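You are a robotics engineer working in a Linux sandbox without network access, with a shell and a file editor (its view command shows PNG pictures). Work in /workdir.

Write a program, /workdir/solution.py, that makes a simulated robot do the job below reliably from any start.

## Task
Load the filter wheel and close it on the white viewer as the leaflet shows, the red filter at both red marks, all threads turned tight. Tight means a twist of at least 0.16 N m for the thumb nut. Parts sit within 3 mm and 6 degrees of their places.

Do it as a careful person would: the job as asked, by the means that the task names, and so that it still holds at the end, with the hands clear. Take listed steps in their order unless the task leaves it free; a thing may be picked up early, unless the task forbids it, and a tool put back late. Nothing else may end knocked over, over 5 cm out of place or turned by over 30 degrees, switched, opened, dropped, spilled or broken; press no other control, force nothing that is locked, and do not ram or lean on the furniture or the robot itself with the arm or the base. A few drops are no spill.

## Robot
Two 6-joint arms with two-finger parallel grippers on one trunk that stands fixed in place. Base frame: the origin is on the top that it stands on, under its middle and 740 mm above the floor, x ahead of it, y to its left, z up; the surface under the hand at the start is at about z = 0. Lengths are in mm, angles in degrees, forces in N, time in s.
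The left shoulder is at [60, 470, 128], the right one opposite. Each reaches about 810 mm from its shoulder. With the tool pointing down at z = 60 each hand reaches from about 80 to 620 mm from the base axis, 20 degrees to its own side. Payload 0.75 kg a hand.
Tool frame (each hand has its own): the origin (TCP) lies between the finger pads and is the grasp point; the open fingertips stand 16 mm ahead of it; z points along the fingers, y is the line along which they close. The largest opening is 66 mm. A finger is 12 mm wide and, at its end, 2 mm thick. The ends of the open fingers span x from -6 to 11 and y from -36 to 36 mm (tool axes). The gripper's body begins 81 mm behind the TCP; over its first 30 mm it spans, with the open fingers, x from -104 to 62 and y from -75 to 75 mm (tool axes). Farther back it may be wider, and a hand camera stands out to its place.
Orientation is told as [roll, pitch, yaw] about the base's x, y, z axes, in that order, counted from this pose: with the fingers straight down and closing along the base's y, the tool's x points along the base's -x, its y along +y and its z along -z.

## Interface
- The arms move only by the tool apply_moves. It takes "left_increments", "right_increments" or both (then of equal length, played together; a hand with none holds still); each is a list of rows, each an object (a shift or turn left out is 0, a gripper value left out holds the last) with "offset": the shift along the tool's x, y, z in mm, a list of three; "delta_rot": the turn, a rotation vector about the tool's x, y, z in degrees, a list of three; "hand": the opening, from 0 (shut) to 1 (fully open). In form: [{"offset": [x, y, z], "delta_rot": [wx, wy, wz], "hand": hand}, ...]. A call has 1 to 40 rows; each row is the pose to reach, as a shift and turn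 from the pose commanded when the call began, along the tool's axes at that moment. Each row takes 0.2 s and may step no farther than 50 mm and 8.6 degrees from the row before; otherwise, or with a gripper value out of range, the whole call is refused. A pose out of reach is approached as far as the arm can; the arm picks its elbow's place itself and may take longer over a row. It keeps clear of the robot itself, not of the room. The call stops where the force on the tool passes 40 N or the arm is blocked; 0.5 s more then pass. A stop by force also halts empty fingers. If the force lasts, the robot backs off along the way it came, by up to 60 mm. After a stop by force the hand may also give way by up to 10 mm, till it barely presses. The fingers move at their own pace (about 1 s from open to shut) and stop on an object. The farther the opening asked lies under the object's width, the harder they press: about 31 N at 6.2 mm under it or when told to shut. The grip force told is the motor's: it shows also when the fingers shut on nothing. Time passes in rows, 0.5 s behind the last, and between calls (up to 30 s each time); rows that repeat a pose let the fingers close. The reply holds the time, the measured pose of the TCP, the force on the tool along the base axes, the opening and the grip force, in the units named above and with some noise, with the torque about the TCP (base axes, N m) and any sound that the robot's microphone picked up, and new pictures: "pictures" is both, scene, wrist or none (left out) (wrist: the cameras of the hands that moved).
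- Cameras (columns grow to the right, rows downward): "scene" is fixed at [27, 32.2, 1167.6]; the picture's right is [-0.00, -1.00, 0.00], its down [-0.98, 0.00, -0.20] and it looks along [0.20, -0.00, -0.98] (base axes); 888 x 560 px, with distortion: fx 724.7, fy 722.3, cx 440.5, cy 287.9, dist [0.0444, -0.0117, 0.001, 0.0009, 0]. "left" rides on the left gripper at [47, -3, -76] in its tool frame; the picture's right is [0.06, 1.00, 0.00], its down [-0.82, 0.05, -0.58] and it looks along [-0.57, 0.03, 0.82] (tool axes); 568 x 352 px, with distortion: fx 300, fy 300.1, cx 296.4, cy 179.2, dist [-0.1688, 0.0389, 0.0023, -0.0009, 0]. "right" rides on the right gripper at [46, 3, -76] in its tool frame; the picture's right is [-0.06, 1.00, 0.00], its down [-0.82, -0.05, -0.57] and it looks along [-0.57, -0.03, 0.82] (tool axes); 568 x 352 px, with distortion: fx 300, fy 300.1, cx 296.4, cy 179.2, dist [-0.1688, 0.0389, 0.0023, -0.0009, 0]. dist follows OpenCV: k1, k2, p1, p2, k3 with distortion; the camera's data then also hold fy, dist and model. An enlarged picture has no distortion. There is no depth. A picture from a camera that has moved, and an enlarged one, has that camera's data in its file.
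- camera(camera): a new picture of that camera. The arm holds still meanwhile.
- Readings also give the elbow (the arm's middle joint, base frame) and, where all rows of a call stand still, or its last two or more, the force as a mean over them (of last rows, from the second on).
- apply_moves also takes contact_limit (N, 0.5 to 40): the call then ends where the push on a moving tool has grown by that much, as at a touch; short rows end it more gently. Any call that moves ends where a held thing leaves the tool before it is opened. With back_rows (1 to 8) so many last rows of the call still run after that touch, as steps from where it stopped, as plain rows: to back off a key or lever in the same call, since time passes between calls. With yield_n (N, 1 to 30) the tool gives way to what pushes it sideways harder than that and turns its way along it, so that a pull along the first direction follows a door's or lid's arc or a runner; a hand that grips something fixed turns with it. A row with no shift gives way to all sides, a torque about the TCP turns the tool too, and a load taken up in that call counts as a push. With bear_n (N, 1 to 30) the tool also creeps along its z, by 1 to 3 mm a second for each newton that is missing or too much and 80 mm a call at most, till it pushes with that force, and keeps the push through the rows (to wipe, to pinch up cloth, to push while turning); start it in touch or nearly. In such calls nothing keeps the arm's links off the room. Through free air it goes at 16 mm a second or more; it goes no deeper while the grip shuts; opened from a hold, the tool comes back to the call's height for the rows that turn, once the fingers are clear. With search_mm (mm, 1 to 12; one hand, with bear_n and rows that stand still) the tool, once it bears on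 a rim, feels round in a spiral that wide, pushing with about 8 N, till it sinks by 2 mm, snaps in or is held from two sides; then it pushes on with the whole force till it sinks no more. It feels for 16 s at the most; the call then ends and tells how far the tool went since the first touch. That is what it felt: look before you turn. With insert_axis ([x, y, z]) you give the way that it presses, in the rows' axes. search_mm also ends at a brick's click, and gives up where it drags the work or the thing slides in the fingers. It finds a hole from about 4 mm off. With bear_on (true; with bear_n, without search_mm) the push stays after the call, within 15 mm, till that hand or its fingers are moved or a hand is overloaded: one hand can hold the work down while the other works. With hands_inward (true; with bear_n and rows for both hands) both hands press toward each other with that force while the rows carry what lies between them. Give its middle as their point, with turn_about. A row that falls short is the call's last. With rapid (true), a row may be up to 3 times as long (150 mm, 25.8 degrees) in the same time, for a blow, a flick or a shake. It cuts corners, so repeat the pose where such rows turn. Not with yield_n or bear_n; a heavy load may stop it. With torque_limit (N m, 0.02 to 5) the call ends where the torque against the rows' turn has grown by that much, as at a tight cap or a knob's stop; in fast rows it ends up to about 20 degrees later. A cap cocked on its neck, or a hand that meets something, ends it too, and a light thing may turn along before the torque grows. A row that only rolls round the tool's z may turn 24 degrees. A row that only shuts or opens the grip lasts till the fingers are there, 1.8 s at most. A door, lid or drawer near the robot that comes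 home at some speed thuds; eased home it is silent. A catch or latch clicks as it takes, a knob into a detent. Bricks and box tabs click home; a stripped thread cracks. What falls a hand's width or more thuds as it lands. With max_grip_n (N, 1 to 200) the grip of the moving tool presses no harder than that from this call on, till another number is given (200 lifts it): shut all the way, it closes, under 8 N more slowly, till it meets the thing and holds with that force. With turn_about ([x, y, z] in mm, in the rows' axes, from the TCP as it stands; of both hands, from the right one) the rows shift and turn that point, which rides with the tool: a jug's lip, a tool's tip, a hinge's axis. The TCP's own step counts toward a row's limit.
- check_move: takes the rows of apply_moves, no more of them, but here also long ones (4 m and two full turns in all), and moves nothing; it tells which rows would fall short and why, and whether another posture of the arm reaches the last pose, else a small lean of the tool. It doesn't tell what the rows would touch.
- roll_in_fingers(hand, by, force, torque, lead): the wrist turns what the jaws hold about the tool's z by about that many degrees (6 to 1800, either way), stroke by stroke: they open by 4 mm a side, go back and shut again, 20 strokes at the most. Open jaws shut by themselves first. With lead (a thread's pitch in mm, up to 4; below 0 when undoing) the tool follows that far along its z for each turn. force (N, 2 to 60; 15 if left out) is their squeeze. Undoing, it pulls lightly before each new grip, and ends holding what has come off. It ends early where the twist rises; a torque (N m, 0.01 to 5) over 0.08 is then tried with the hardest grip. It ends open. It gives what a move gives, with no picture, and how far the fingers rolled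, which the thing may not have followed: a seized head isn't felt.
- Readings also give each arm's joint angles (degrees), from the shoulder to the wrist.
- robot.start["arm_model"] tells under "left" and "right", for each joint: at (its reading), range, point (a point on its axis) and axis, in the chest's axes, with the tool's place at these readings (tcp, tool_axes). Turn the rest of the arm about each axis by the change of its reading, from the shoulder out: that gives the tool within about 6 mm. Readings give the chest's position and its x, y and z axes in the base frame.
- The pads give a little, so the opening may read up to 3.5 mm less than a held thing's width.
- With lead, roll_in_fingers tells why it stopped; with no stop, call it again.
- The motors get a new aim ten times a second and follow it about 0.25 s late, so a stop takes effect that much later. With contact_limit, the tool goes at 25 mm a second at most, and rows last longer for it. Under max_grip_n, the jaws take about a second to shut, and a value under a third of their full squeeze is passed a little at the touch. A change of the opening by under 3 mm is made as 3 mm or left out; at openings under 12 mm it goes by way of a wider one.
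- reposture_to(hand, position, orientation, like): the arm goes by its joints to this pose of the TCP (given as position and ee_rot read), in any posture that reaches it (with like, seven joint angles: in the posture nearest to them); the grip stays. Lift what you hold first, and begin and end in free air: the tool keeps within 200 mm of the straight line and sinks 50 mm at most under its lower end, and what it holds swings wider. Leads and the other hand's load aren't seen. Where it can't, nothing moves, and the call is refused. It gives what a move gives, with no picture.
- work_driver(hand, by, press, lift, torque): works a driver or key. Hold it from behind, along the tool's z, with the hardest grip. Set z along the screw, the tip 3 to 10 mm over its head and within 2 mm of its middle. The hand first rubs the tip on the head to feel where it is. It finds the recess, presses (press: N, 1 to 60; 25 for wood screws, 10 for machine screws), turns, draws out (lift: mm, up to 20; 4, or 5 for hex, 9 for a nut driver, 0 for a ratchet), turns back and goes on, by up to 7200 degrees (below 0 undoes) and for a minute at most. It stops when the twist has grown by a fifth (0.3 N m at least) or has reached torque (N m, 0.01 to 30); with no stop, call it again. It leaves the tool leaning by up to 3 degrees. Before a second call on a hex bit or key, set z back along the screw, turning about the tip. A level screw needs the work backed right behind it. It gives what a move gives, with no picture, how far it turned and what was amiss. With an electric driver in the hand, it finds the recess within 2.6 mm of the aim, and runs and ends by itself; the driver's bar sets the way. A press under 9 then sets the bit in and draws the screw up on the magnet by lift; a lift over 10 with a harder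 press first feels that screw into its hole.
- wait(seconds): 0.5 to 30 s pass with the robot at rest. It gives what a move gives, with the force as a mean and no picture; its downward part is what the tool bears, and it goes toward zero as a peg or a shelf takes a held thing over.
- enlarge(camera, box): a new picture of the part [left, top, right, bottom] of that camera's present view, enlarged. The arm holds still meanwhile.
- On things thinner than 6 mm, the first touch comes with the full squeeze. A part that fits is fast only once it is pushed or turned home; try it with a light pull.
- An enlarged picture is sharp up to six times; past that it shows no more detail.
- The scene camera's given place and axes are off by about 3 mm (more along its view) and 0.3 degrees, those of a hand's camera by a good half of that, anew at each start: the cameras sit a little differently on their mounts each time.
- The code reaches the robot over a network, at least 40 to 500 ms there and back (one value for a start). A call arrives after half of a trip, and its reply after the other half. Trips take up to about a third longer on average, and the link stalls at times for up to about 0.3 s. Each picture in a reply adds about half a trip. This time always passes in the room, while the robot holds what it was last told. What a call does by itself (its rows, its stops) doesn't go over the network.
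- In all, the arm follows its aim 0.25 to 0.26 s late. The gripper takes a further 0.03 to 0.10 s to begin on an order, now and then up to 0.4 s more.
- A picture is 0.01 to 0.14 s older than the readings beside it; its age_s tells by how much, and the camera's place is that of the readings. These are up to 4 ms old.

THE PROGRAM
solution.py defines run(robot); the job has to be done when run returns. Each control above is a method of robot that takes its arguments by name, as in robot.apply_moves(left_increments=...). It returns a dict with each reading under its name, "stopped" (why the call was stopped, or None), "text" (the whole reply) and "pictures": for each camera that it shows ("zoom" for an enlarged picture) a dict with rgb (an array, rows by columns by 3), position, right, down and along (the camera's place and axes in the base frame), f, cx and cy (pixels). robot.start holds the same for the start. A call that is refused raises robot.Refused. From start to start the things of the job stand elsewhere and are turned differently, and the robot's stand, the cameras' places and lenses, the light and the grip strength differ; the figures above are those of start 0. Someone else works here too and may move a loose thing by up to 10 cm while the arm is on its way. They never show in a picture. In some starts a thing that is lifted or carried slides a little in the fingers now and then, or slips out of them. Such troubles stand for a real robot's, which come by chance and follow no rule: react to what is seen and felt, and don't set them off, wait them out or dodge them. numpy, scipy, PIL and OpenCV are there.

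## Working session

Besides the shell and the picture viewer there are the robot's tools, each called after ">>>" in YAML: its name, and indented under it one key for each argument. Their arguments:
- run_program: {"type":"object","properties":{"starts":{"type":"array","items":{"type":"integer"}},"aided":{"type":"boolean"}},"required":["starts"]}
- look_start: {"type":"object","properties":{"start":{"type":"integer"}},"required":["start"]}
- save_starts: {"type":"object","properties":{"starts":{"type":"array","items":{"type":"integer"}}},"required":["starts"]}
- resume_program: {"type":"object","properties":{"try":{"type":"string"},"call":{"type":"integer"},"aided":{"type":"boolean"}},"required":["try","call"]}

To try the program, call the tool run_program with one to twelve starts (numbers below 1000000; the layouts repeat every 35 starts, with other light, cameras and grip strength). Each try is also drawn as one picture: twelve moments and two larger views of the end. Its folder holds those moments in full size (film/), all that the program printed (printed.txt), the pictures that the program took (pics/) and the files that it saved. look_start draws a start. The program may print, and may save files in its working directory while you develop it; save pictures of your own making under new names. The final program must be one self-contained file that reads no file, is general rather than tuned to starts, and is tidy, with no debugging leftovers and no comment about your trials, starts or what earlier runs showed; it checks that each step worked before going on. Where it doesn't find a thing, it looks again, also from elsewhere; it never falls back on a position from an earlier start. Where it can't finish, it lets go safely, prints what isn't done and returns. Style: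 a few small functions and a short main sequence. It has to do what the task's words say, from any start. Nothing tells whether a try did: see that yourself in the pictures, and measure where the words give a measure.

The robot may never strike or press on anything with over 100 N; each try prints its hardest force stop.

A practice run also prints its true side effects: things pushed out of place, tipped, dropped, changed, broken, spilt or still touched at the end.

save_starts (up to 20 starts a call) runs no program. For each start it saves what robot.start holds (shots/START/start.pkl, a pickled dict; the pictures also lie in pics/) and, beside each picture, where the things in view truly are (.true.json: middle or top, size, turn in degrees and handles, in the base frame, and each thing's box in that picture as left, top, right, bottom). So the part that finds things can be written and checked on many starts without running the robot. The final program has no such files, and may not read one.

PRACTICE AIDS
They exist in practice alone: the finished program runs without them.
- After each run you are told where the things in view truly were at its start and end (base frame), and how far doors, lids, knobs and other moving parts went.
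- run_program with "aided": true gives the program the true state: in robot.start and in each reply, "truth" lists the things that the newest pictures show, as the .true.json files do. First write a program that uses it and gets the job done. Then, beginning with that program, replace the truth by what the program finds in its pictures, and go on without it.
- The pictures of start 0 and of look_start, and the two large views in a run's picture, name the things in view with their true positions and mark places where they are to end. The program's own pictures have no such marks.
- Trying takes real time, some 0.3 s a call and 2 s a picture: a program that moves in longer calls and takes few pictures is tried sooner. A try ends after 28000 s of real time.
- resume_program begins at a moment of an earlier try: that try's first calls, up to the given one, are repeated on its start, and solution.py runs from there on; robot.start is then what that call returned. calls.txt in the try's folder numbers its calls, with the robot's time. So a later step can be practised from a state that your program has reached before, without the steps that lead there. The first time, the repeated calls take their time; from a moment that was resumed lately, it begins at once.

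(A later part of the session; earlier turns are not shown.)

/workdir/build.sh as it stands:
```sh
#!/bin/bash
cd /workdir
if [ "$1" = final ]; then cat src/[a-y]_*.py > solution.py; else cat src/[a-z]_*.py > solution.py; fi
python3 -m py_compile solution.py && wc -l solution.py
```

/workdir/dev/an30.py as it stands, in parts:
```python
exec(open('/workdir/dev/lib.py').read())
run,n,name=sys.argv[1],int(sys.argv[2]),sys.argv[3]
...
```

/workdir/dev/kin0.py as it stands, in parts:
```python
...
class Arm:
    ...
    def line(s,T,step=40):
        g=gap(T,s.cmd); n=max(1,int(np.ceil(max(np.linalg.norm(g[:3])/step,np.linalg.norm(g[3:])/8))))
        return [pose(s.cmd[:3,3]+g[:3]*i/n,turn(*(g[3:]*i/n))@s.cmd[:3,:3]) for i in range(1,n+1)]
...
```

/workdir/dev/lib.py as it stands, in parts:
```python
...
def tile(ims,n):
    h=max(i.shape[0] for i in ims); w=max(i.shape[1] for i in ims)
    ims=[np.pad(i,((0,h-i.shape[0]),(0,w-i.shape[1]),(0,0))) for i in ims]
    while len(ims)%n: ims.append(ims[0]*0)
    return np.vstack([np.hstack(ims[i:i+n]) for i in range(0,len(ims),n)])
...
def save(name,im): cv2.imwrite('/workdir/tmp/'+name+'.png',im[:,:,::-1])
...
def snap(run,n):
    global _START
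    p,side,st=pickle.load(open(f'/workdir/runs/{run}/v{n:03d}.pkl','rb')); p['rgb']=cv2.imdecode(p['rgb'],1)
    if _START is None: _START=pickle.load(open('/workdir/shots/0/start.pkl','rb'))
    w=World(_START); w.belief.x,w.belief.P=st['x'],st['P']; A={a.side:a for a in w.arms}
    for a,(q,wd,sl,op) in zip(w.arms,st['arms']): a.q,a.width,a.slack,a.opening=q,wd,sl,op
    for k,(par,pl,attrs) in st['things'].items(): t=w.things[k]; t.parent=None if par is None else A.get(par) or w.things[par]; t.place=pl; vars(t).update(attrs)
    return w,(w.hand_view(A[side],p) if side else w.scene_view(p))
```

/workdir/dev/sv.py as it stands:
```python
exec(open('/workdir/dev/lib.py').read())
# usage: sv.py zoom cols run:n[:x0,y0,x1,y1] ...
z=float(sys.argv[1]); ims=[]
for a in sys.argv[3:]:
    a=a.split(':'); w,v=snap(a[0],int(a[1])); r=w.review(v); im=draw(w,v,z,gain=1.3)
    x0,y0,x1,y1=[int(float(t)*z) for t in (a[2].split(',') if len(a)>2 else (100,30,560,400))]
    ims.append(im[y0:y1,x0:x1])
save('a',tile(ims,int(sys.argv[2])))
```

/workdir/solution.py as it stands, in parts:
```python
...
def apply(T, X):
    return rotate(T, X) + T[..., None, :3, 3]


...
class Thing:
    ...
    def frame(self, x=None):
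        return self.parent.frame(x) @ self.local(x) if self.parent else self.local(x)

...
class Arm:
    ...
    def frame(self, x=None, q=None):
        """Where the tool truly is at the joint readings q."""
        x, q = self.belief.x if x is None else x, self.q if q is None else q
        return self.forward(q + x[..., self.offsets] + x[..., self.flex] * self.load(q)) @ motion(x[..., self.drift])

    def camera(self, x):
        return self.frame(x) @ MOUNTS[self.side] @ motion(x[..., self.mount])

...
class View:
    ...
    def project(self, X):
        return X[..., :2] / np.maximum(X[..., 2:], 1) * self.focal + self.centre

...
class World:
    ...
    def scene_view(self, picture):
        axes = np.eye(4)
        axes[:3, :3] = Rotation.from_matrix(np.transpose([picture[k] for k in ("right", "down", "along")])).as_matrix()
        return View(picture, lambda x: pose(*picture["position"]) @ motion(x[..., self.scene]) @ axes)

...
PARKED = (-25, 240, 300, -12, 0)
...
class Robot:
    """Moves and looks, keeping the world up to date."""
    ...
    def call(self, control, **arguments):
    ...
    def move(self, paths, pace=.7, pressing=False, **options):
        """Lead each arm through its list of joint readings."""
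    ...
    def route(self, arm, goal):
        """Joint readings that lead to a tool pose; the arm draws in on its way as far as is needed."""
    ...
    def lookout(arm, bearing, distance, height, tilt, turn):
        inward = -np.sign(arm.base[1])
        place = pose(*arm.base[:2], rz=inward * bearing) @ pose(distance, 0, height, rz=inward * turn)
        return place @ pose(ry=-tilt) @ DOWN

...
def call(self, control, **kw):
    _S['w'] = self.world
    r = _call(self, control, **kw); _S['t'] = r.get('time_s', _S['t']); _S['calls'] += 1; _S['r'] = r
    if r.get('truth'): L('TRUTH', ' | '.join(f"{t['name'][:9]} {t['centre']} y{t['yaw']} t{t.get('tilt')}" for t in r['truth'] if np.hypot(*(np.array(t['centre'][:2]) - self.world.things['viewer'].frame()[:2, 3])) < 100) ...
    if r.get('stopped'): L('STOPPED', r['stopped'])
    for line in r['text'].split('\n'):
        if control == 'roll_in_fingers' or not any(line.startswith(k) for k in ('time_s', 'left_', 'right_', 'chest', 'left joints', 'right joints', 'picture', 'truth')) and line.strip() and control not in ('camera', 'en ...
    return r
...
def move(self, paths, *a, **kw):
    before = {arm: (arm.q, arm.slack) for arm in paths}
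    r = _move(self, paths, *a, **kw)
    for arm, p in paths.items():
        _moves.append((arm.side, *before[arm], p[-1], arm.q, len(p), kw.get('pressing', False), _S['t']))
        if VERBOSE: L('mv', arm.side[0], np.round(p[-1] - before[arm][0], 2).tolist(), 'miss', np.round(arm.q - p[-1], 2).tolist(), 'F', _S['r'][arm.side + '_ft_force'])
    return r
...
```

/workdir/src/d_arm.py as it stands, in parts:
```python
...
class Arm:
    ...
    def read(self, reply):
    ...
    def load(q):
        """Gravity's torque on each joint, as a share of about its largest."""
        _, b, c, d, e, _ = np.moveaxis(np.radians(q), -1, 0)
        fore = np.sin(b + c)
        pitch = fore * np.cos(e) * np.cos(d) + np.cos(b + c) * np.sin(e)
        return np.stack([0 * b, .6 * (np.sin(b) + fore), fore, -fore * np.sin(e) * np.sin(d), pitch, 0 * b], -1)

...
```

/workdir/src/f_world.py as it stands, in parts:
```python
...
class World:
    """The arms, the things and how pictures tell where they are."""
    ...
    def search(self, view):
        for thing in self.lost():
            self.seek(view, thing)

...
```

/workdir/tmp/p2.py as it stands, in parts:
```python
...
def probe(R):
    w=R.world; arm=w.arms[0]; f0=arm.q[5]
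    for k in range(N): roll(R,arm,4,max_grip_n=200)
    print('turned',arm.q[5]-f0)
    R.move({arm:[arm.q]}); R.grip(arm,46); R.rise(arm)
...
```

```bash
cd /workdir; cat runs/012_start0/probe.txt | cut -c1-200; echo; grep -n "check_move" -B12 -A12 runs/014_start0/solution.py | tail -50 | cut -c1-220; ls runs/014_start0 | grep -v "^v"; cat runs/014_start0/probe.txt | cut -c1-220 | head -40
```

```text
left (180, 150, 0, 0)  meet the robot's body [-78.0, -22.0, 124.0, 0.0, 78.0, 0.0] [98.0, 294.0, 150.0] n=24  no clear posture reaches the last pose from here)
left (250, 23, 0, 0)  meet the robot's body [-78.0, 7.0, 128.0, 0.0, 46.0, 0.0] [112.0, 225.0, 23.0] n=24  no clear posture reaches the last pose from here)
left (250, 23, 90, 20)  meet the robot's body [-77.0, 10.0, 127.0, -25.0, 52.0, 122.0] [51.0, 220.0, 23.0] n=17  no clear posture reaches the last pose from here)
left (250, 23, -90, 20)  meet the robot's body [-77.0, 10.0, 127.0, 25.0, 52.0, -122.0] [177.0, 249.0, 23.0] n=32  no clear posture reaches the last pose from here)
left (250, 350, 0, 0)  meet the robot's body [-78.0, -5.0, 72.0, 0.0, 113.0, 0.0] [112.0, 225.0, 350.0] n=24  no clear posture reaches the last pose from here)
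left (450, 100, 0, 0)  meet the robot's body [-78.0, 32.0, 75.0, 0.0, 73.0, -0.0] [154.0, 30.0, 100.0] n=24  no clear posture reaches the last pose from here)
left (560, 100, 0, 15)  meet the robot's body [-78.0, 44.0, 56.0, -0.0, 65.0, -0.0] [177.0, -78.0, 100.0] n=24  no clear posture reaches the last pose from here)
left out  meet the robot's body [68.0, -9.0, 105.0, 0.0, 84.0, 0.0] [154.0, 702.0, 200.0] n=21  no clear posture reaches the last pose from here)
right (180, 150, 0, 0)  meet the robot's body [80.0, -22.0, 124.0, 0.0, 78.0, -0.0] [91.0, -293.0, 150.0] n=23  no clear posture reaches the last pose from here)
right (250, 23, 0, 0)  meet the robot's body [78.0, 7.0, 128.0, -0.0, 46.0, 0.0] [112.0, -225.0, 23.0] n=24  no clear posture reaches the last pose from here)
right (250, 23, 90, 20)  meet the robot's body [77.0, 10.0, 127.0, 25.0, 52.0, -122.0] [51.0, -220.0, 23.0] n=17  no clear posture reaches the last pose from here)
right (250, 23, -90, 20)  meet the robot's body [79.0, 10.0, 127.0, -25.0, 52.0, 122.0] [170.0, -245.0, 23.0] n=31  no clear posture reaches the last pose from here)
right (250, 350, 0, 0)  meet the robot's body [78.0, -5.0, 72.0, -0.0, 113.0, 0.0] [112.0, -225.0, 350.0] n=24  no clear posture reaches the last pose from here)
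right (450, 100, 0, 0)  meet the robot's body [78.0, 32.0, 75.0, -0.0, 73.0, -0.0] [154.0, -30.0, 100.0] n=24  no clear posture reaches the last pose from here)
right (560, 100, 0, 15)  meet the robot's body [78.0, 44.0, 56.0, 0.0, 65.0, -0.0] [177.0, 78.0, 100.0] n=24  no clear posture reaches the last pose from here)
right out  meet the robot's body [-68.0, -9.0, 105.0, -0.0, 84.0, -0.0] [154.0, -702.0, 200.0] n=21  no clear posture reaches the last pose from here)

839-def run(robot):
840-    R=Robot(robot); out=[]; arm=R.world.arms[0]; arm.opening=56
841-    for bearing in (60,0):
842-      R.travel({arm:R.lookout(arm,bearing,240,160,0)})
843-      cur=arm.command(arm.q,arm.slack)
844-      for r in (125,133,140,150):
845-        for tilt in (0,15,30):
846-            for yaw in range(-160,180,40):
847-                P=pose(*arm.base[:2],rz=-bearing)@pose(r)@grip_pose(8,yaw,tilt)
848-                qs=[arm.joints(raised(P,100)),arm.joints(P)]
849-                steps=[arm.q+(qs[0]-arm.q)*k for k in (.25,.5,.75,1)]+[qs[1]]
850-                rows=twist(inv(cur)@arm.forward(np.array(steps)))
851:                try: t=robot.check_move(left_increments=[dict(offset=x[:3].tolist(),delta_rot=x[3:].tolist()) for x in rows])['text']
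852-                except robot.Refused as e: t='REFUSED '+str(e)
853-                out.append((bearing,r,tilt,yaw,qs,t))
854-    pickle.dump(out,open('probe.pkl','wb'))
calls.txt
film
film.png
pics
printed.txt
probe.pkl
solution.pycat: runs/014_start0/probe.txt: No such file or directory
```

```bash
cd /workdir; ./build.sh; cat >> solution.py <<'EOF'

def run(robot):
    R=Robot(robot); left,right=R.world.arms; out=[]
    R.move({a:R.route(a,R.lookout(a,*PARKED)) for a in (left,right)})
    for roll,op in ((0,66),(90,66),(-90,66),(165,66),(0,30)):
        left.opening=op
        R.move({left:[np.array([-55,10,70,0,10,roll])]})
        pic=R.call('camera',camera='scene')['pictures']['scene']; v=R.world.scene_view(pic)
        u=v.project(apply(inv(v.camera(R.world.belief.x))@left.frame(),np.array([[0,0,-90.]])))[0]-40
        box=[int(u[0]-140),int(max(u[1]-140,0)),int(u[0]+140),int(u[1]+140)]
        z=R.call('enlarge',camera='scene',box=box)['pictures']['zoom']
        out.append((z,left.frame()))
    pickle.dump(out,open('probe.pkl','wb'))
EOF
```

```text
1455 solution.py
```

>>> run_program:
  starts: [0]

```text
start 0: the program ran to its end; ended at 47 s after 17 calls; force stops 0; side effects: none; picture: runs/027_start0/film.png
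truly, at the start (base frame, mm): filter viewer middle [326.0, 8.0, 44.0], turned -80.0 degrees; filter wheel middle [310.0, 292.0, 15.0], turned -167.0 degrees; red filter middle [190.0, -374.0, 8.0], turned 99.0 degrees; yellow filter middle [199.0, 488.0, 8.0], turned 144.0 degrees; blue filter middle [492.0, 466.0, 8.0], turned 153.0 degrees; orange filter middle [283.0, -437.0, 8.0], turned 3.0 degrees; green filter middle [241.0, -189.0, 8.0], turned -147.0 degrees; purple filter middle [69.0, -227.0, 8.0], turned 26.0 degrees; wheel cover middle [400.0, -239.0, 8.0], turned -68.0 degrees; thumb nut middle [472.0, 99.0, 9.0], turned 164.0 degrees; leaflet middle [614.0, 50.0, 133.0], turned -90.0 degrees
truly, at the end (base frame, mm): filter viewer middle [326.0, 8.0, 44.0], turned -80.0 degrees; filter wheel middle [310.0, 292.0, 15.0], turned -167.0 degrees; red filter middle [190.0, -374.0, 8.0], turned 99.0 degrees; yellow filter middle [199.0, 488.0, 8.0], turned 144.0 degrees; blue filter middle [492.0, 466.0, 8.0], turned 153.0 degrees; orange filter middle [283.0, -437.0, 8.0], turned 3.0 degrees; green filter middle [241.0, -189.0, 8.0], turned -147.0 degrees; purple filter middle [69.0, -227.0, 8.0], turned 26.0 degrees; wheel cover middle [400.0, -239.0, 8.0], turned -68.0 degrees; thumb nut middle [472.0, 99.0, 9.0], turned 164.0 degrees; large lens cell middle [390.0, -860.0, 10.0], turned -90.0 degrees
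```

```bash
cd /workdir; cat > dev/an31.py <<'EOF'
exec(open('/workdir/dev/lib.py').read())
out=pickle.load(open('runs/027_start0/probe.pkl','rb'))
w=World(pickle.load(open('/workdir/shots/0/start.pkl','rb')))
ims=[]
for (z,T),k in zip(out[:4],range(4)):
    v=w.scene_view(z); E=inv(v.camera(w.belief.x))@T
    # rectify on the tool plane that faces the camera
    ax=1 if k in (0,3) else 0
    a,zz=np.meshgrid(np.arange(-130,130,.5),np.arange(-210,30,.5))
    X=np.zeros(a.shape+(3,)); X[...,ax]=a; X[...,2]=zz
    u=v.project(apply(E,X.reshape(-1,3))).reshape(a.shape+(2,)).astype(np.float32)
    im=cv2.remap((255*(v.rgb/255)**.55).astype(np.uint8),u,None,cv2.INTER_LINEAR)
    for g in range(-120,121,40): cv2.line(im,((g+130)*2,0),((g+130)*2,480),(255,0,0),1); cv2.putText(im,'xy'[ax]+str(g),((g+130)*2+2,12),0,.4,(255,0,0))
    for g in range(-200,21,40): cv2.line(im,(0,(g+210)*2),(520,(g+210)*2),(0,0,255),1); cv2.putText(im,str(g),(2,(g+210)*2+12),0,.4,(0,0,255))
    print(inv(E)[:3,3])
    ims.append(im)
save('a',tile(ims,2))
EOF
python3 dev/an31.py
```

```text
[-687.82 -280.65 -217.55]
[-272.45  688.5  -205.63]
[ 283.99 -681.97 -208.79]
[ 590.49  450.5  -211.54]
```

View /workdir/tmp/a.png

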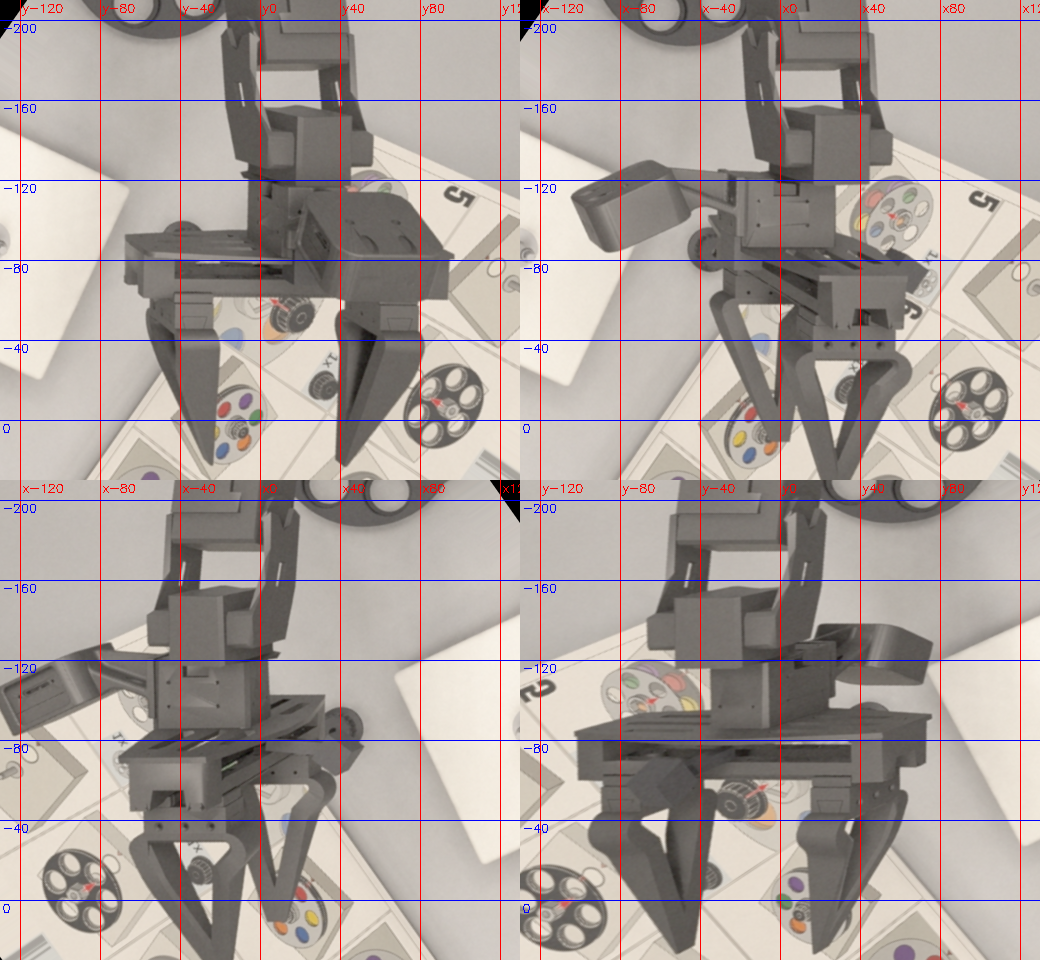

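```bash
cd /workdir; grep -n "install green" runs/026_start69/log.txt | head -2; awk '/> install green/{f=1} /> install orange/{f=0} f' runs/026_start69/log.txt | grep -v " mv " | cut -c1-150 | head -60
```

```text
293:196 c148  > install green wheel
196 c148  > install green wheel
196 c148   > seated green wheel
196 c148   < seated False
196 c148   > sight right green
200 c150    v63 gre 0.61/4/w0.61/b3 [ 2.6  2.9 -0.4  0.1 -0.2 -0. ] | gre 0.64/1/w0.65/b6 [ 2.7  3.  -0.1 -0.  -0.1 -0. ]
200 c150   < sight True
200 c150   > approach right green
203 c152    v64 gre 0.82/1/w0.82/b3 [-0.4  1.2  0.3 -0.   0.1  0.1]
204 c153    settle 1 [1.1 0.7 0.8 0.4 0.  0.5]
205 c155    v65 gre 0.83/0/w0.83/b3 [-0.2  0.1 -0.1 -0.1 -0.2  0. ]
205 c155    settle 0 [-0.7  0.5 -0.3 -0.6 -0.  -0.3]
205 c155   < approach True
205 c155   > pick_up right green
205 c155    > clasp right green
207 c156    width 39.1 q [ 68.7  29.5  97.9  25.3  52.1 -88.9]
208 c158    v66 gre 0.92/0/w0.76/b5 [ 0.2  0.1 -0.1 -0.2 -0.4 -0. ]
210 c159   > carry green wheel
210 c159    > sight right wheel
215 c161     v67 whe 0.83/2/w0.20/b3 [-0.4  1.7  0.6 -0.   0.  -0.4] | gre 0.95/1/w0.80/b1 [ 0.1 -0.   0.2  0.3  0.2  0. ] | red 0.92/0/w0.59/b1 | yel
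215 c161    < sight True
217 c162   > line_up green wheel
217 c163    v68 gre 0.89/1/w0.75/b1 [0.1 0.  0.3 0.4 0.2 0. ] | whe 0.89/3/w0.34/b2 [-0.2 -0.7  0.4 -0.2  0.1  0.1] | pur 0.75/0/w0.18/b1 | pur 0.86/0
218 c165    v69 gre 0.86/0/w0.71/b1 [ 0.  -0.   0.2  0.1 -0.  -0. ] | whe 0.90/2/w0.34/b1 [-0.1  0.3  0.2 -0.2  0.  -0.2] | pur 1.00/0/w0.22/b1 | red 
221 c169    v70 gre 0.82/0/w0.68/b1 [0.  0.  0.1 0.1 0.  0. ] | whe 0.90/2/w0.33/b1 [ 0.3 -0.2 -0.2 -0.1 -0.   0. ] | pur 1.00/0/w0.22/b1 | red 1.00/1
221 c169   < [-0.4 -0.3  5.   0.3  0.2  0.2] over 11.8
221 c169   > lower green wheel
223 c171    v71 gre 0.59/7/w0.42/b1 [-0.4  0.3  0.3 -1.  -1.3  0.2] | gre 0.91/2/w0.75/b10 [ 0.5 -1.1  1.3 -6.2 -3.   0. ] | whe 0.84/8/w0.24/b3 [ 0.4
223 c171    misfit green [2.4 5.6] [ 1.  -2.2  2.9 -6.9 -3.2 -0. ]
223 c171    circle green 0
224 c173    v72 gre 1.00/13/w0.73/b1 [-0.1  0.  -0.3 -1.9 -2.   2.4] | whe 0.89/2/w0.25/b3 [ 0.  -0.2 -0.4  0.2 -0.5 -0.2] | pur 0.77/0/w0.20/b1 | pur
224 c173    misfit green [1.5 5.6] [ 0.1 -1.5  2.1 -8.8 -4.9  2.1]
224 c173    circle green 2
227 c175    v73 gre 0.94/2/w0.68/b1 [ 0.2 -0.   0.5  0.4 -0.8  0.6] | whe 0.87/2/w0.25/b3 [ 0.5  0.  -0.2  0.2 -0.3 -0.5] | pur 0.96/0/w0.23/b1 | red 
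227 c175    misfit green [0.8 5. ] [ 0.1 -0.8  1.4 -8.8 -5.4  2.8]
227 c175    circle green 3
230 c177    v74 gre 0.96/1/w0.73/b1 [ 0.3 -0.2  0.4  0.1  0.1  0.3] | whe 0.88/2/w0.25/b3 [0.3 0.2 0.1 0.3 0.2 1.1] | pur 0.92/0/w0.24/b1 | red 0.98/2
230 c177    misfit green [0.4 5. ] [-0.1 -0.4  1.5 -8.7 -5.3  1.5]
230 c177    circle green 4
233 c179    v75 gre 0.88/1/w0.66/b1 [ 0.2 -0.1  0.   0.3  0.1  0.1] | whe 0.85/4/w0.25/b3 [ 0.2 -0.1  0.3  0.5 -0.   1.5] | pur 0.97/0/w0.28/b1 | red 
233 c179    misfit green [0.4 4.8] [ 0.1 -0.4  1.3 -8.6 -5.3 -0.2]
233 c179   < lower False
236 c180   > carry green wheel
236 c180    > sight right wheel
240 c182     v76 whe 0.87/2/w0.21/b4 [ 0.7 -0.3 -1.4 -0.3 -0.  -0. ] | lea 1.00/0/w0.18/b3 | gre 0.81/2/w0.66/b1 [ 0.3 -0.2 -0.  -0.2 -0.4  0.1] | pur
240 c182    < sight True
242 c183   > line_up green wheel
242 c184    v77 gre 0.78/0/w0.64/b1 [ 0.1 -0.1  0.2  0.   0.1  0. ] | gre 0.83/0/w0.67/b10 [ 0.6 -0.8  0.7 -0.4 -0.1  0. ] | whe 0.85/1/w0.14/b2 [ 0. 
244 c186    v78 gre 0.84/1/w0.68/b1 [ 0.2 -0.2  0.2 -0.1 -0.   0. ] | whe 0.84/0/w0.14/b1 [ 0.1  0.1 -0.  -0.   0.  -0. ] | pur 0.91/0/w0.59/b1 | red 
244 c186   < [-0.3 -0.3  5.3 -0.6  0.8  0.5] over 11.8
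244 c186   > lower green wheel
245 c188    v79 gre 0.73/0/w0.41/b1 [-0.  -0.   0.  -0.4 -0.3  0. ] | gre 0.74/0/w0.40/b11 [ 0.  -0.2  0.1 -0.6 -0.3  0. ] | whe 0.64/4/w0.11/b2 [ 0.7
245 c188    misfit green [1.7 3.6] [-1.7  0.   3.  -1.5  0.7  0.1]
245 c188    circle green 0
246 c190    v80 gre 0.69/0/w0.41/b1 [-0.  -0.   0.  -0.1 -0.   0. ] | gre 0.69/0/w0.41/b10 [ 0.1 -0.1  0.1 -0.2 -0.1  0. ] | whe 0.66/2/w0.11/b3 [0.3 
246 c190    misfit green [1.1 4.1] [-1.1 -0.1  3.5 -1.8  0.8  0. ]
246 c190    circle green 2
249 c192    v81 gre 0.76/0/w0.45/b1 [ 0. -0.  0.  0. -0.  0.] | gre 0.76/0/w0.45/b10 [ 0.1 -0.1  0.1 -0.  -0.  -0. ] | whe 0.71/1/w0.12/b2 [ 0.3  0.1 
249 c192    misfit green [0.9 3.8] [-0.4  0.8  3.3 -1.3  0.7 -0.6]
249 c192    circle green 3
252 c194    v82 gre 0.89/0/w0.49/b1 [ 0.  0.  0.  0.  0. -0.] | whe 0.75/1/w0.12/b2 [-0.1  0.   0.1  0.2 -0.   0.8] | whe 0.75/0/w0.12/b9 [-0.  -0.   
```

```bash
cd /workdir; awk '/> install nut/{f=1} f' runs/026_start69/log.txt | grep -v " mv " | cut -c1-170 | head -120
```

```text
416 c336  > install nut viewer
416 c336   > screw_on nut viewer
416 c336    > waystation nut
416 c336    > sight right nut
431 c338     v137 nut 1.00/1/w0.80/b2 [-1.2  0.8  0.3  0.   0.   4.2]
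431 c338    < sight True
431 c338    > approach right nut
434 c340     v138 nut 0.99/1/w0.78/b3 [-0.1  0.  -0.7 -0.   0.  -0.5]
436 c342     settle 2 [ 0.4  0.6  1.2 -0.9 -0.7  0.1]
437 c344     v139 nut 1.00/1/w0.77/b3 [ 0.1  0.   0.6 -0.   0.1  0.1]
439 c346     settle 2 [ 1.   0.3  0.2 -0.5 -0.3 -0.4]
439 c346    < approach True
439 c346    > pick_up right nut
439 c346     > clasp right nut
440 c347      TROUBLE the fingers did not close on the nut
440 c347     TROUBLE the fingers did not close on the nut
440 c347    TROUBLE the fingers did not close on the nut
440 c347   > recover nut
444 c349   > screw_on nut viewer
444 c349    > waystation nut
444 c349    > sight right nut
456 c351     v140 nut 0.25/0/w0.20/b2 [-0.1 -0.7 -0.3 -0.1 -0.  -0. ] | nut 0.24/1/w0.18/b5 [ 4.7  0.2 -0.1 -0.  -0.  -0. ]
456 c351     v140 found nut [208.9 198.   -0. ] 4
456 c351    < sight False
456 c351    > sight right nut
458 c353     v141 nut 1.00/1/w0.80/b1
458 c353    < sight True
458 c353    > approach right nut
460 c355     v142 nut 0.99/2/w0.64/b4 [ 0.5 -2.4  0.2  0.1  0.   2.3]
461 c356     settle 1 [ 0.7 -0.5 -0.8  0.2 -0.1  0.1]
462 c358     v143 nut 0.85/1/w0.66/b2 [0.1 0.2 0.4 0.  0.  0.1]
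464 c360     settle 2 [-1.2  1.7  1.3 -1.1 -1.   0.1]
464 c360    < approach True
464 c360    > pick_up right nut
464 c360     > clasp right nut
466 c361      TROUBLE the fingers did not close on the nut
466 c361     TROUBLE the fingers did not close on the nut
466 c361    TROUBLE the fingers did not close on the nut
466 c361   > recover nut
469 c363   > screw_on nut viewer
469 c363    > waystation nut
469 c363    > sight left nut
490 c366     v144 nut 1.00/0/w0.81/b3 [ 0.4 -0.8 -0.3  0.   0.   1.7]
490 c366    < sight True
490 c366    > approach left nut
493 c368     v145 nut 0.98/1/w0.78/b3 [ 0.2  0.3  0.6  0.  -0.1  0.6]
494 c369     settle 1 [-0.9  0.2 -1.6 -0.  -0.5 -0.3]
495 c371     v146 nut 0.96/1/w0.77/b3 [-0.1 -0.2  0.5 -0.  -0.1  0.1]
497 c372     settle 1 [ 0.6 -0.4 -1.2  0.2  0.  -0.1]
497 c372    < approach True
497 c372    > pick_up left nut
497 c372     > clasp left nut
498 c373     width 28.9 q [-62.    5.  134.4   3.1  16.8  -2.1]
499 c375     v147 nut 1.00/0/w0.60/b4 [-0.   0.3  0.3 -0.1 -0.3 -0. ]
501 c376    > put_aside nut
501 c376     > carry nut
507 c378     > release nut
507 c378      > let_go left nut
511 c382      v148 nut 1.00/1/w0.81/b3 [-0.3 -0.2 -0.9  1.1  0.7 -0. ] | cov 1.00/0/w0.04/b4 [-0.1  0.4 -0.2  0.1  0.   0. ] | vie 1.00/1/w0.07/b1 [-0.2  0.2 -0.1  0.  -0
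511 c382     < release True
511 c382    > sight right nut
523 c385     v149 nut 0.91/0/w0.78/b4 [-0.6  0.6  0.1  0.  -0.   0. ] | cov 0.94/4/w0.26/b2 | whe 0.97/0/w0.08/b0
523 c385    < sight True
523 c385    > approach right nut
526 c387     v150 nut 0.94/0/w0.77/b3 [ 0.   0.2  0.2 -0.  -0.   0. ] | vie 1.00/0/w0.05/b2 [ 0.1  0.3  0.  -0.   0.   0. ]
526 c387     settle 0 [-0.9  0.4 -1.6 -0.  -0.3 -0.1]
527 c389     v151 nut 0.94/0/w0.74/b3 [ 0.   0.1 -0.1 -0.  -0.1  0. ]
527 c389     settle 0 [-0.5  0.6 -0.9 -0.1  0.  -0.1]
527 c389    < approach True
527 c389    > pick_up right nut
527 c389     > clasp right nut
528 c390     width 28.1 q [ 71.3  25.1 102.1   0.   53.1 -16.5]
530 c392     v152 nut 0.97/0/w0.52/b5 [ 0.2  0.3 -0.5 -0.2 -0.4  0. ] | vie 1.00/0/w0.05/b1 [-0.1  0.1 -0.1  0.  -0.  -0. ]
532 c393    > carry nut viewer
532 c393     > sight right viewer
534 c395      v153 cov 0.91/5/w0.47/b3 [-0.6 -0.4  0.4 -0.2  0.7  0.1] | nut 0.87/0/w0.46/b1 [-0.  -0.  -0.  -0.1 -0.1 -0. ] | vie 0.95/3/w0.21/b1 [-0.3 -0.3  0.1 -0.   0
534 c395     < sight True
536 c396    > line_up nut viewer
536 c397     v154 nut 0.81/0/w0.43/b1 [ 0.  -0.   0.1 -0.   0.  -0. ] | cov 0.85/6/w0.36/b1 [ 0.8  0.3  0.8  0.3 -0.1 -0. ] | vie 0.96/2/w0.18/b1 [-0.1 -0.  -0.5  0.  -0.
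537 c399     v155 nut 0.79/0/w0.42/b1 [ 0.  0.  0.  0. -0.  0.] | nut 0.85/0/w0.45/b8 [-0.1  0.1 -1.  -0.3 -1.1  0. ] | cov 0.85/34/w0.36/b1 [-1.2 -1.1 -0.7 -0.2  0.4 -0.
540 c403     v156 nut 0.83/0/w0.45/b1 [ 0.  -0.   0.  -0.1 -0.   0. ] | cov 0.85/15/w0.35/b1 [ 0.6  1.  -0.1  0.1  0.2  0.1] | vie 0.95/6/w0.19/b1 [ 0.   0.1 -0.8 -0.1  0
544 c408     v157 nut 0.74/0/w0.39/b1 [-0.   0.   0.1  0.1  0.  -0. ] | nut 0.78/0/w0.42/b8 [-0.2  0.1 -1.  -0.2 -0.9  0. ] | cov 0.82/1/w0.36/b1 [ 0.3 -0.  -0.  -0.  -0.
545 c409    < [-0.2  0.1  2.5 -0.3 -0.4  0.1] over 12.8
545 c409    > lower nut viewer
546 c411     v158 nut 0.93/0/w0.50/b1 [ 0.1 -0.  -0.   0.2  0.2 -0. ] | cov 0.87/1/w0.35/b2 [0.4 0.2 0.4 0.2 0.1 0.1] | vie 0.95/2/w0.18/b1 [-0.1 -0.2 -0.4  0.  -0.1 -0. 
546 c411     misfit nut [ 0.7 -0.8] [ 0.1 -0.7 -1.  -0.  -0.5 -0.1]
546 c411    < lower True
551 c412    roll 151.5 got 150.8 Mz 0.03 w 28.1 20.3 nutz 85.3
551 c412    > let_go right nut
557 c415    roll -299.7 got -299.4 Mz 0.0 w 60.0 0.1 nutz 84.8
557 c416    v159 cov 0.81/9/w0.42/b3 [ 2.6  2.3 -0.3  0.3 -0.3  0. ] | nut 0.65/1/w0.52/b1 | nut 0.74/1/w0.58/b12 | vie 0.84/0/w0.06/b1 [-0.   0.  -0.1  0.   0.   0. ]
558 c417    settle 1 [ 0.4 -1.  -1.8 -0.1 -0.1 -0.3]
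558 c417    > clasp right nut
560 c418    width 28.1 q [  56.    47.4   47.5   -0.2   85.2 -149.9]
569 c419    roll 299.9 got 299.5 Mz 0.07 w 28.1 15.2 nutz 84.6
569 c419    > let_go right nut
576 c422    roll -300.2 got -300.3 Mz -0.01 w 60.4 0.1 nutz 83.6
576 c423    v160 cov 0.83/4/w0.44/b2 [ 1.1  1.  -0.5  0.2 -0.3  0.1] | nut 0.70/1/w0.56/b1 | nut 0.85/1/w0.68/b11 | vie 0.98/1/w0.09/b5 [-0.3  0.1 -0.  -0.   0.1 -0.8]
579 c427    settle 4 [ 0.6 -0.9  1.5 -0.1 -0.3 -0. ]
579 c427    > clasp right nut
581 c428    width 28.5 q [  56.    47.8   47.7   -0.2   84.9 -150. ]
590 c429    roll 300.0 got 299.3 Mz 0.06 w 28.5 15.3 nutz 83.2
590 c429    > let_go right nut
596 c432    roll -299.7 got -299.2 Mz 0.0 w 60.4 0.0 nutz 82.2
596 c433    v161 cov 0.82/4/w0.43/b2 [ 1.8  0.8 -0.2  0.2 -0.2  0.1] | nut 0.66/1/w0.53/b1 | nut 0.81/0/w0.64/b11 | vie 0.95/1/w0.07/b5 [-0.3  0.1 -0.  -0.   0.1 -0.7]
598 c434    settle 1 [-0.6 -0.6  0.8 -0.3 -0.5 -0.2]
598 c434    > clasp right nut
600 c435    width 28.5 q [  56.1   47.8   47.9   -0.1   85.1 -149.8]
608 c436    roll 299.8 got 299.2 Mz 0.04 w 28.5 14.3 nutz 82.0
608 c436    > let_go right nut
614 c439    roll -299.7 got -299.2 Mz -0.04 w 60.4 0.0 nutz 80.9
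614 c440    v162 cov 0.83/5/w0.42/b3 [ 1.9  0.6 -0.4  0.2 -0.2 -0.1] | nut 0.62/1/w0.49/b1 | nut 0.74/0/w0.58/b12 | vie 0.82/0/w0.06/b1 [ 0.   0.  -0.1  0.  -0.  -0. ]
615 c441    settle 1 [-0.7  0.1  0.4 -0.1 -0.4 -0.4]
615 c441    > clasp right nut
617 c442    width 28.5 q [  56.1   47.2   48.5   -0.    84.5 -149.8]
628 c443    roll 299.8 got 299.1 Mz 0.05 w 28.5 15.9 nutz 81.1
628 c443    > let_go right nut
634 c446    roll -299.7 got -299.0 Mz 0.01 w 60.4 0.0 nutz 80.1
634 c447    v163 cov 0.83/3/w0.45/b2 [ 1.2  0.6 -0.1  0.2 -0.2 -0. ] | nut 0.68/0/w0.54/b1 | nut 0.84/1/w0.67/b11 | vie 0.91/1/w0.07/b5 [-0.3  0.  -0.  -0.   0.1 -0.6]
639 c452    settle 5 [-0.4 -0.7 -0.2  0.   0.3  0.2]
```

```bash
cd /workdir; awk '$1>=639' runs/026_start69/log.txt | grep -v " mv " | grep -vE "let_go|clasp|settle|roll -" | cut -c1-130 | awk 'NR<40 || /TROUBLE|False|found|recover|screw_on/' | head -90; grep -A3 "^44[0-4] c34[67]" runs/026_start69/log.txt | cut -c1-200 | head; sed -n 347,349p runs/026_start69/calls.txt | cut -c1-300
```

```text
641 c453    width 28.5 q [  56.2   46.9   49.6   -0.3   83.4 -149. ]
647 c454    roll 299.0 got 298.5 Mz 0.07 w 28.5 14.7 nutz 79.8
653 c458    v164 cov 0.83/4/w0.44/b3 [ 2.   0.7 -0.1  0.1 -0.2 -0. ] | nut 0.75/0/w0.60/b1 | nut 0.81/0/w0.65/b11 | vie 0.81/0/w0.
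658 c461    width 28.5 q [  56.2   47.1   49.4   -0.3   83.7 -149.6]
664 c462    roll 299.6 got 299.0 Mz 0.01 w 28.5 14.2 nutz 79.0
670 c466    v165 cov 0.84/2/w0.44/b2 [ 0.8  0.5 -0.4  0.1 -0.2 -0.1] | nut 0.69/0/w0.55/b1 | nut 0.73/0/w0.58/b12 | vie 0.84/0/w0.
674 c468    width 28.5 q [  56.    47.4   49.4   -0.2   82.7 -150. ]
680 c469    STOPPED stopped in row 19 (right hand): the torque grew by the amount asked; the commanded pose is now the measured on
680 c469    TEXT stopped in row 19 (right hand): the torque grew by the amount asked; the commanded pose is now the measured one
680 c469    roll 300.0 got 200.5 Mz -0.18 w 28.5 14.8 nutz 78.0
680 c469    > tighten right nut
681 c470     roll 2.5 got 0.0 Mz 0.06 w 28.1 19.4 nutz 77.3
683 c471     roll 2.5 got 2.0 Mz 0.2 w 28.1 19.6 nutz 77.3
684 c472     roll 2.5 got 2.1 Mz 0.25 w 28.1 19.8 nutz 77.3
685 c473     roll 2.5 got 2.7 Mz 0.21 w 28.1 19.8 nutz 77.3
686 c474     roll 2.5 got 2.2 Mz 0.31 w 28.1 20.4 nutz 77.3
688 c475     roll 2.5 got 2.8 Mz 0.28 w 28.1 19.9 nutz 77.3
689 c476     roll 2.5 got 2.1 Mz 0.29 w 28.5 20.0 nutz 77.3
690 c477     roll 2.5 got 4.0 Mz 0.06 w 28.1 19.5 nutz 77.3
691 c478     roll 2.5 got 2.0 Mz 0.13 w 28.1 19.1 nutz 77.3
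692 c479     roll 2.5 got 2.5 Mz 0.13 w 27.7 18.7 nutz 77.3
694 c480     roll 2.5 got 2.9 Mz 0.11 w 27.7 18.6 nutz 77.3
695 c481     roll 2.5 got 2.0 Mz 0.18 w 27.4 18.5 nutz 77.3
696 c482     roll 2.5 got 2.1 Mz 0.26 w 27.4 17.7 nutz 77.3
697 c483     roll 2.5 got 3.7 Mz 0.05 w 27.0 17.2 nutz 77.3
698 c484     roll 2.5 got 1.9 Mz 0.22 w 27.0 16.9 nutz 77.3
700 c485     roll 2.5 got 2.3 Mz 0.16 w 26.6 16.2 nutz 77.3
701 c486     roll 2.5 got 3.6 Mz 0.03 w 25.5 18.6 nutz 77.3
702 c487     roll 2.5 got 2.1 Mz 0.06 w 25.1 18.5 nutz 77.3
704 c488     roll 2.5 got 2.2 Mz 0.12 w 24.7 17.3 nutz 77.3
705 c489     roll 2.5 got 2.6 Mz 0.15 w 24.3 16.6 nutz 77.3
706 c490     roll 2.5 got 2.3 Mz 0.1 w 23.9 16.1 nutz 77.3
708 c491     roll 2.5 got 2.3 Mz 0.18 w 23.6 19.4 nutz 77.3
709 c492     roll 2.5 got 3.4 Mz 0.05 w 22.4 17.5 nutz 77.3
711 c493     roll 2.5 got 2.2 Mz 0.06 w 21.3 19.1 nutz 77.3
712 c494     roll 2.5 got 2.4 Mz 0.11 w 20.5 17.4 nutz 77.3
713 c495     roll 2.5 got 2.2 Mz 0.16 w 19.8 15.7 nutz 77.3
715 c496     STOPPED stopped in row 3 (right hand): the held thing left the tool; the commanded pose is now the measured one
715 c496     TEXT stopped in row 3 (right hand): the held thing left the tool; the commanded pose is now the measured one
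722 c501     TROUBLE the nut is not on the post
722 c501    TROUBLE the nut is not on the post
722 c501   > recover nut
724 c502   > screw_on nut viewer
730 c504    < sight False
730 c504   < screw_on False
737 c506   v168 found viewer [376.1  -1.5   0. ] 16
737 c506   > screw_on nut viewer
748 c509   < screw_on False
748 c509   > screw_on nut viewer
750 c511   < screw_on False
750 c511   TROUBLE the nut could not be put in its place
440 c347      TROUBLE the fingers did not close on the nut
440 c347     TROUBLE the fingers did not close on the nut
440 c347    TROUBLE the fingers did not close on the nut
440 c347   > recover nut
444 c349    mv r [0.0, -4.38, -12.28, -4.87, 14.95, 8.83] miss [-0.13, -0.01, 0.68, 0.29, -0.41, -0.11] F [1.3, 1.7, -4.3]
444 c349   > screw_on nut viewer
444 c349    > waystation nut
347 440.4 s apply_moves
348 442.2 s apply_moves
349 444.0 s apply_moves
```

```bash
cd /workdir; python3 dev/sv.py 1.2 2 026_start69:138 026_start69:139 026_start69:140 026_start69:143
```

```text
(no output)
```

View /workdir/tmp/a.png

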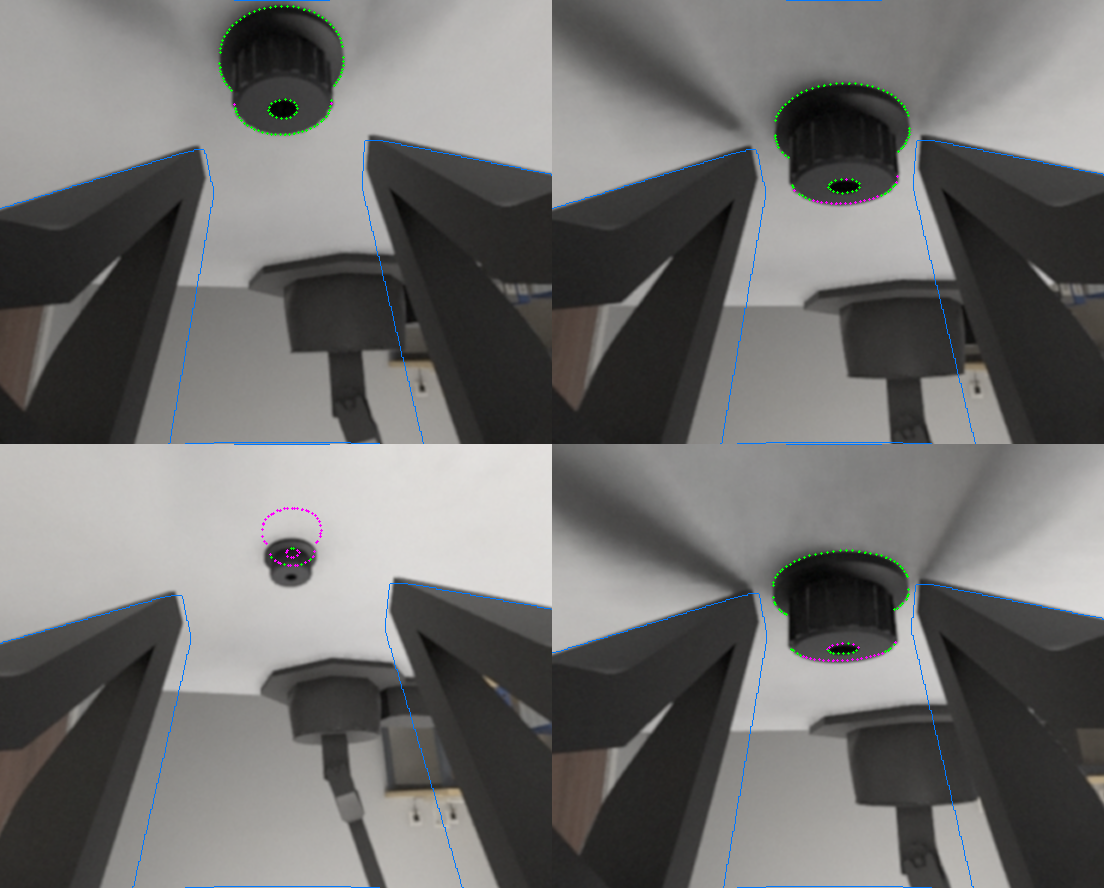

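```bash
cd /workdir; python3 - <<'EOF'
import glob,re,numpy as np
for d in sorted(glob.glob('runs/02[0146]_*')):
    L=open(d+'/log.txt').read().split('\n'); free=[];t=[];g=[];f=False; stop=None
    for l in L:
        m=re.search(r'roll (\S+) got (\S+) Mz (\S+) w (\S+) (\S+) nutz (\S+)',l)
        if '> tighten' in l: f=True
        if m:
            a,got,mz,w,gf,z=map(float,m.groups())
            if a>100 and got>a-5: free.append(mz)
            if a==2.5 and f: t.append((mz,got,w)); g.append(gf)
    if t: print(d[5:],'grip',max(g),'free %.2f±%.2f'%(np.mean(free),np.std(free)),'|',' '.join('%.2f'%x[0] for x in t[:16]).replace('0.','.'),'| w',t[0][2],t[-1][2])
EOF
```

```text
020_start36 grip 31.8 free 0.05±0.02 | .12 .27 .31 .32 | w 28.2 27.9
020_start40 grip 32.3 free 0.05±0.02 | .01 .29 .28 .34 .27 .39 .45 | w 28.1 28.1
020_start41 grip 32.1 free 0.07±0.02 | .09 .14 .16 .22 .25 .25 .28 .30 .31 | w 28.1 28.1
020_start43 grip 32.0 free 0.05±0.02 | .13 .34 .34 | w 28.6 28.6
020_start44 grip 21.0 free 0.06±0.02 | .13 .27 .32 .35 | w 28.8 28.8
020_start45 grip 24.6 free 0.04±0.01 | .06 .24 .27 .30 .34 | w 28.3 28.0
021_start46 grip 32.2 free 0.06±0.01 | .12 .21 .23 .24 .35 .32 | w 28.1 28.1
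021_start47 grip 32.3 free 0.06±0.02 | .20 .26 .30 .29 | w 28.4 28.4
021_start51 grip 31.0 free 0.06±0.01 | .01 .28 .33 .36 | w 28.0 28.0
021_start52 grip 31.8 free 0.05±0.01 | .04 .27 .36 .33 | w 27.9 27.9
021_start53 grip 32.2 free 0.05±0.02 | .07 .29 .26 .32 .31 | w 28.1 28.1
021_start54 grip 32.4 free 0.03±0.04 | .15 .23 .29 .28 .30 .33 | w 28.1 28.1
021_start55 grip 31.8 free 0.03±0.02 | .06 .33 .32 | w 27.9 27.9
021_start56 grip 32.1 free 0.04±0.03 | .09 .15 .18 .17 .21 .24 .27 .34 .39 | w 28.1 28.1
024_start57 grip 23.8 free 0.06±0.02 | .16 .23 .21 .28 .28 .32 .35 | w 28.0 28.0
024_start58 grip 32.2 free 0.04±0.03 | .11 .20 .22 .25 .24 .35 .32 | w 28.1 28.1
024_start59 grip 32.2 free 0.04±0.02 | .06 .27 .34 .33 | w 28.1 28.1
024_start60 grip 25.7 free 0.05±0.02 | .10 .19 .25 .30 .28 .31 .27 .31 .42 | w 28.0 28.0
024_start61 grip 32.3 free 0.05±0.01 | .09 .22 .25 .27 .28 .32 .28 .35 .48 | w 28.0 28.0
024_start62 grip 20.3 free 0.03±0.02 | .09 .25 .30 .32 | w 28.2 28.2
024_start63 grip 32.1 free 0.03±0.02 | .00 .27 .32 .31 | w 28.0 28.0
024_start64 grip 32.0 free 0.05±0.02 | .14 .28 .34 .31 | w 28.1 28.1
024_start82 grip 25.3 free 0.06±0.02 | .13 .16 .19 .16 .20 .17 .21 .22 .29 .32 | w 28.8 28.2
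024_start83 grip 32.2 free 0.06±0.02 | .05 .29 .33 | w 27.9 27.9
024_start85 grip 32.6 free 0.03±0.04 | -.01 .03 .06 .04 .07 .04 .06 .09 .03 .02 .07 .07 .08 .01 .06 .04 | w 28.2 28.2
024_start88 grip 31.7 free 0.05±0.02 | -.02 .27 .33 .32 | w 28.2 27.9
026_start65 grip 27.6 free 0.05±0.02 | .09 .20 .28 .25 .29 .28 .27 .29 .40 | w 28.2 28.2
026_start66 grip 31.9 free 0.04±0.02 | .04 .28 .31 .34 | w 28.0 28.0
026_start67 grip 32.1 free 0.04±0.02 | .13 .21 .23 .28 .28 .33 .34 | w 28.0 28.0
026_start68 grip 28.5 free 0.05±0.01 | .03 .29 .33 | w 28.0 28.0
026_start69 grip 20.4 free 0.05±0.02 | .06 .20 .25 .21 .31 .28 .29 .06 .13 .13 .11 .18 .26 .05 .22 .16 | w 28.1 0.0
026_start70 grip 28.5 free 0.05±0.03 | .06 .30 .27 .33 .32 | w 28.1 28.1
026_start71 grip 32.5 free 0.05±0.01 | .12 .21 .25 .28 .29 .30 | w 28.1 28.1
026_start72 grip 28.1 free 0.05±0.01 | .13 .24 .29 .34 | w 28.1 28.1
026_start75 grip 25.6 free 0.05±0.02 | .07 .31 .32 | w 28.1 28.1
026_start78 grip 32.0 free 0.03±0.04 | .04 .28 .31 .34 | w 28.0 28.0
026_start92 grip 32.3 free 0.06±0.03 | .06 .26 .33 .31 | w 27.9 27.9
```

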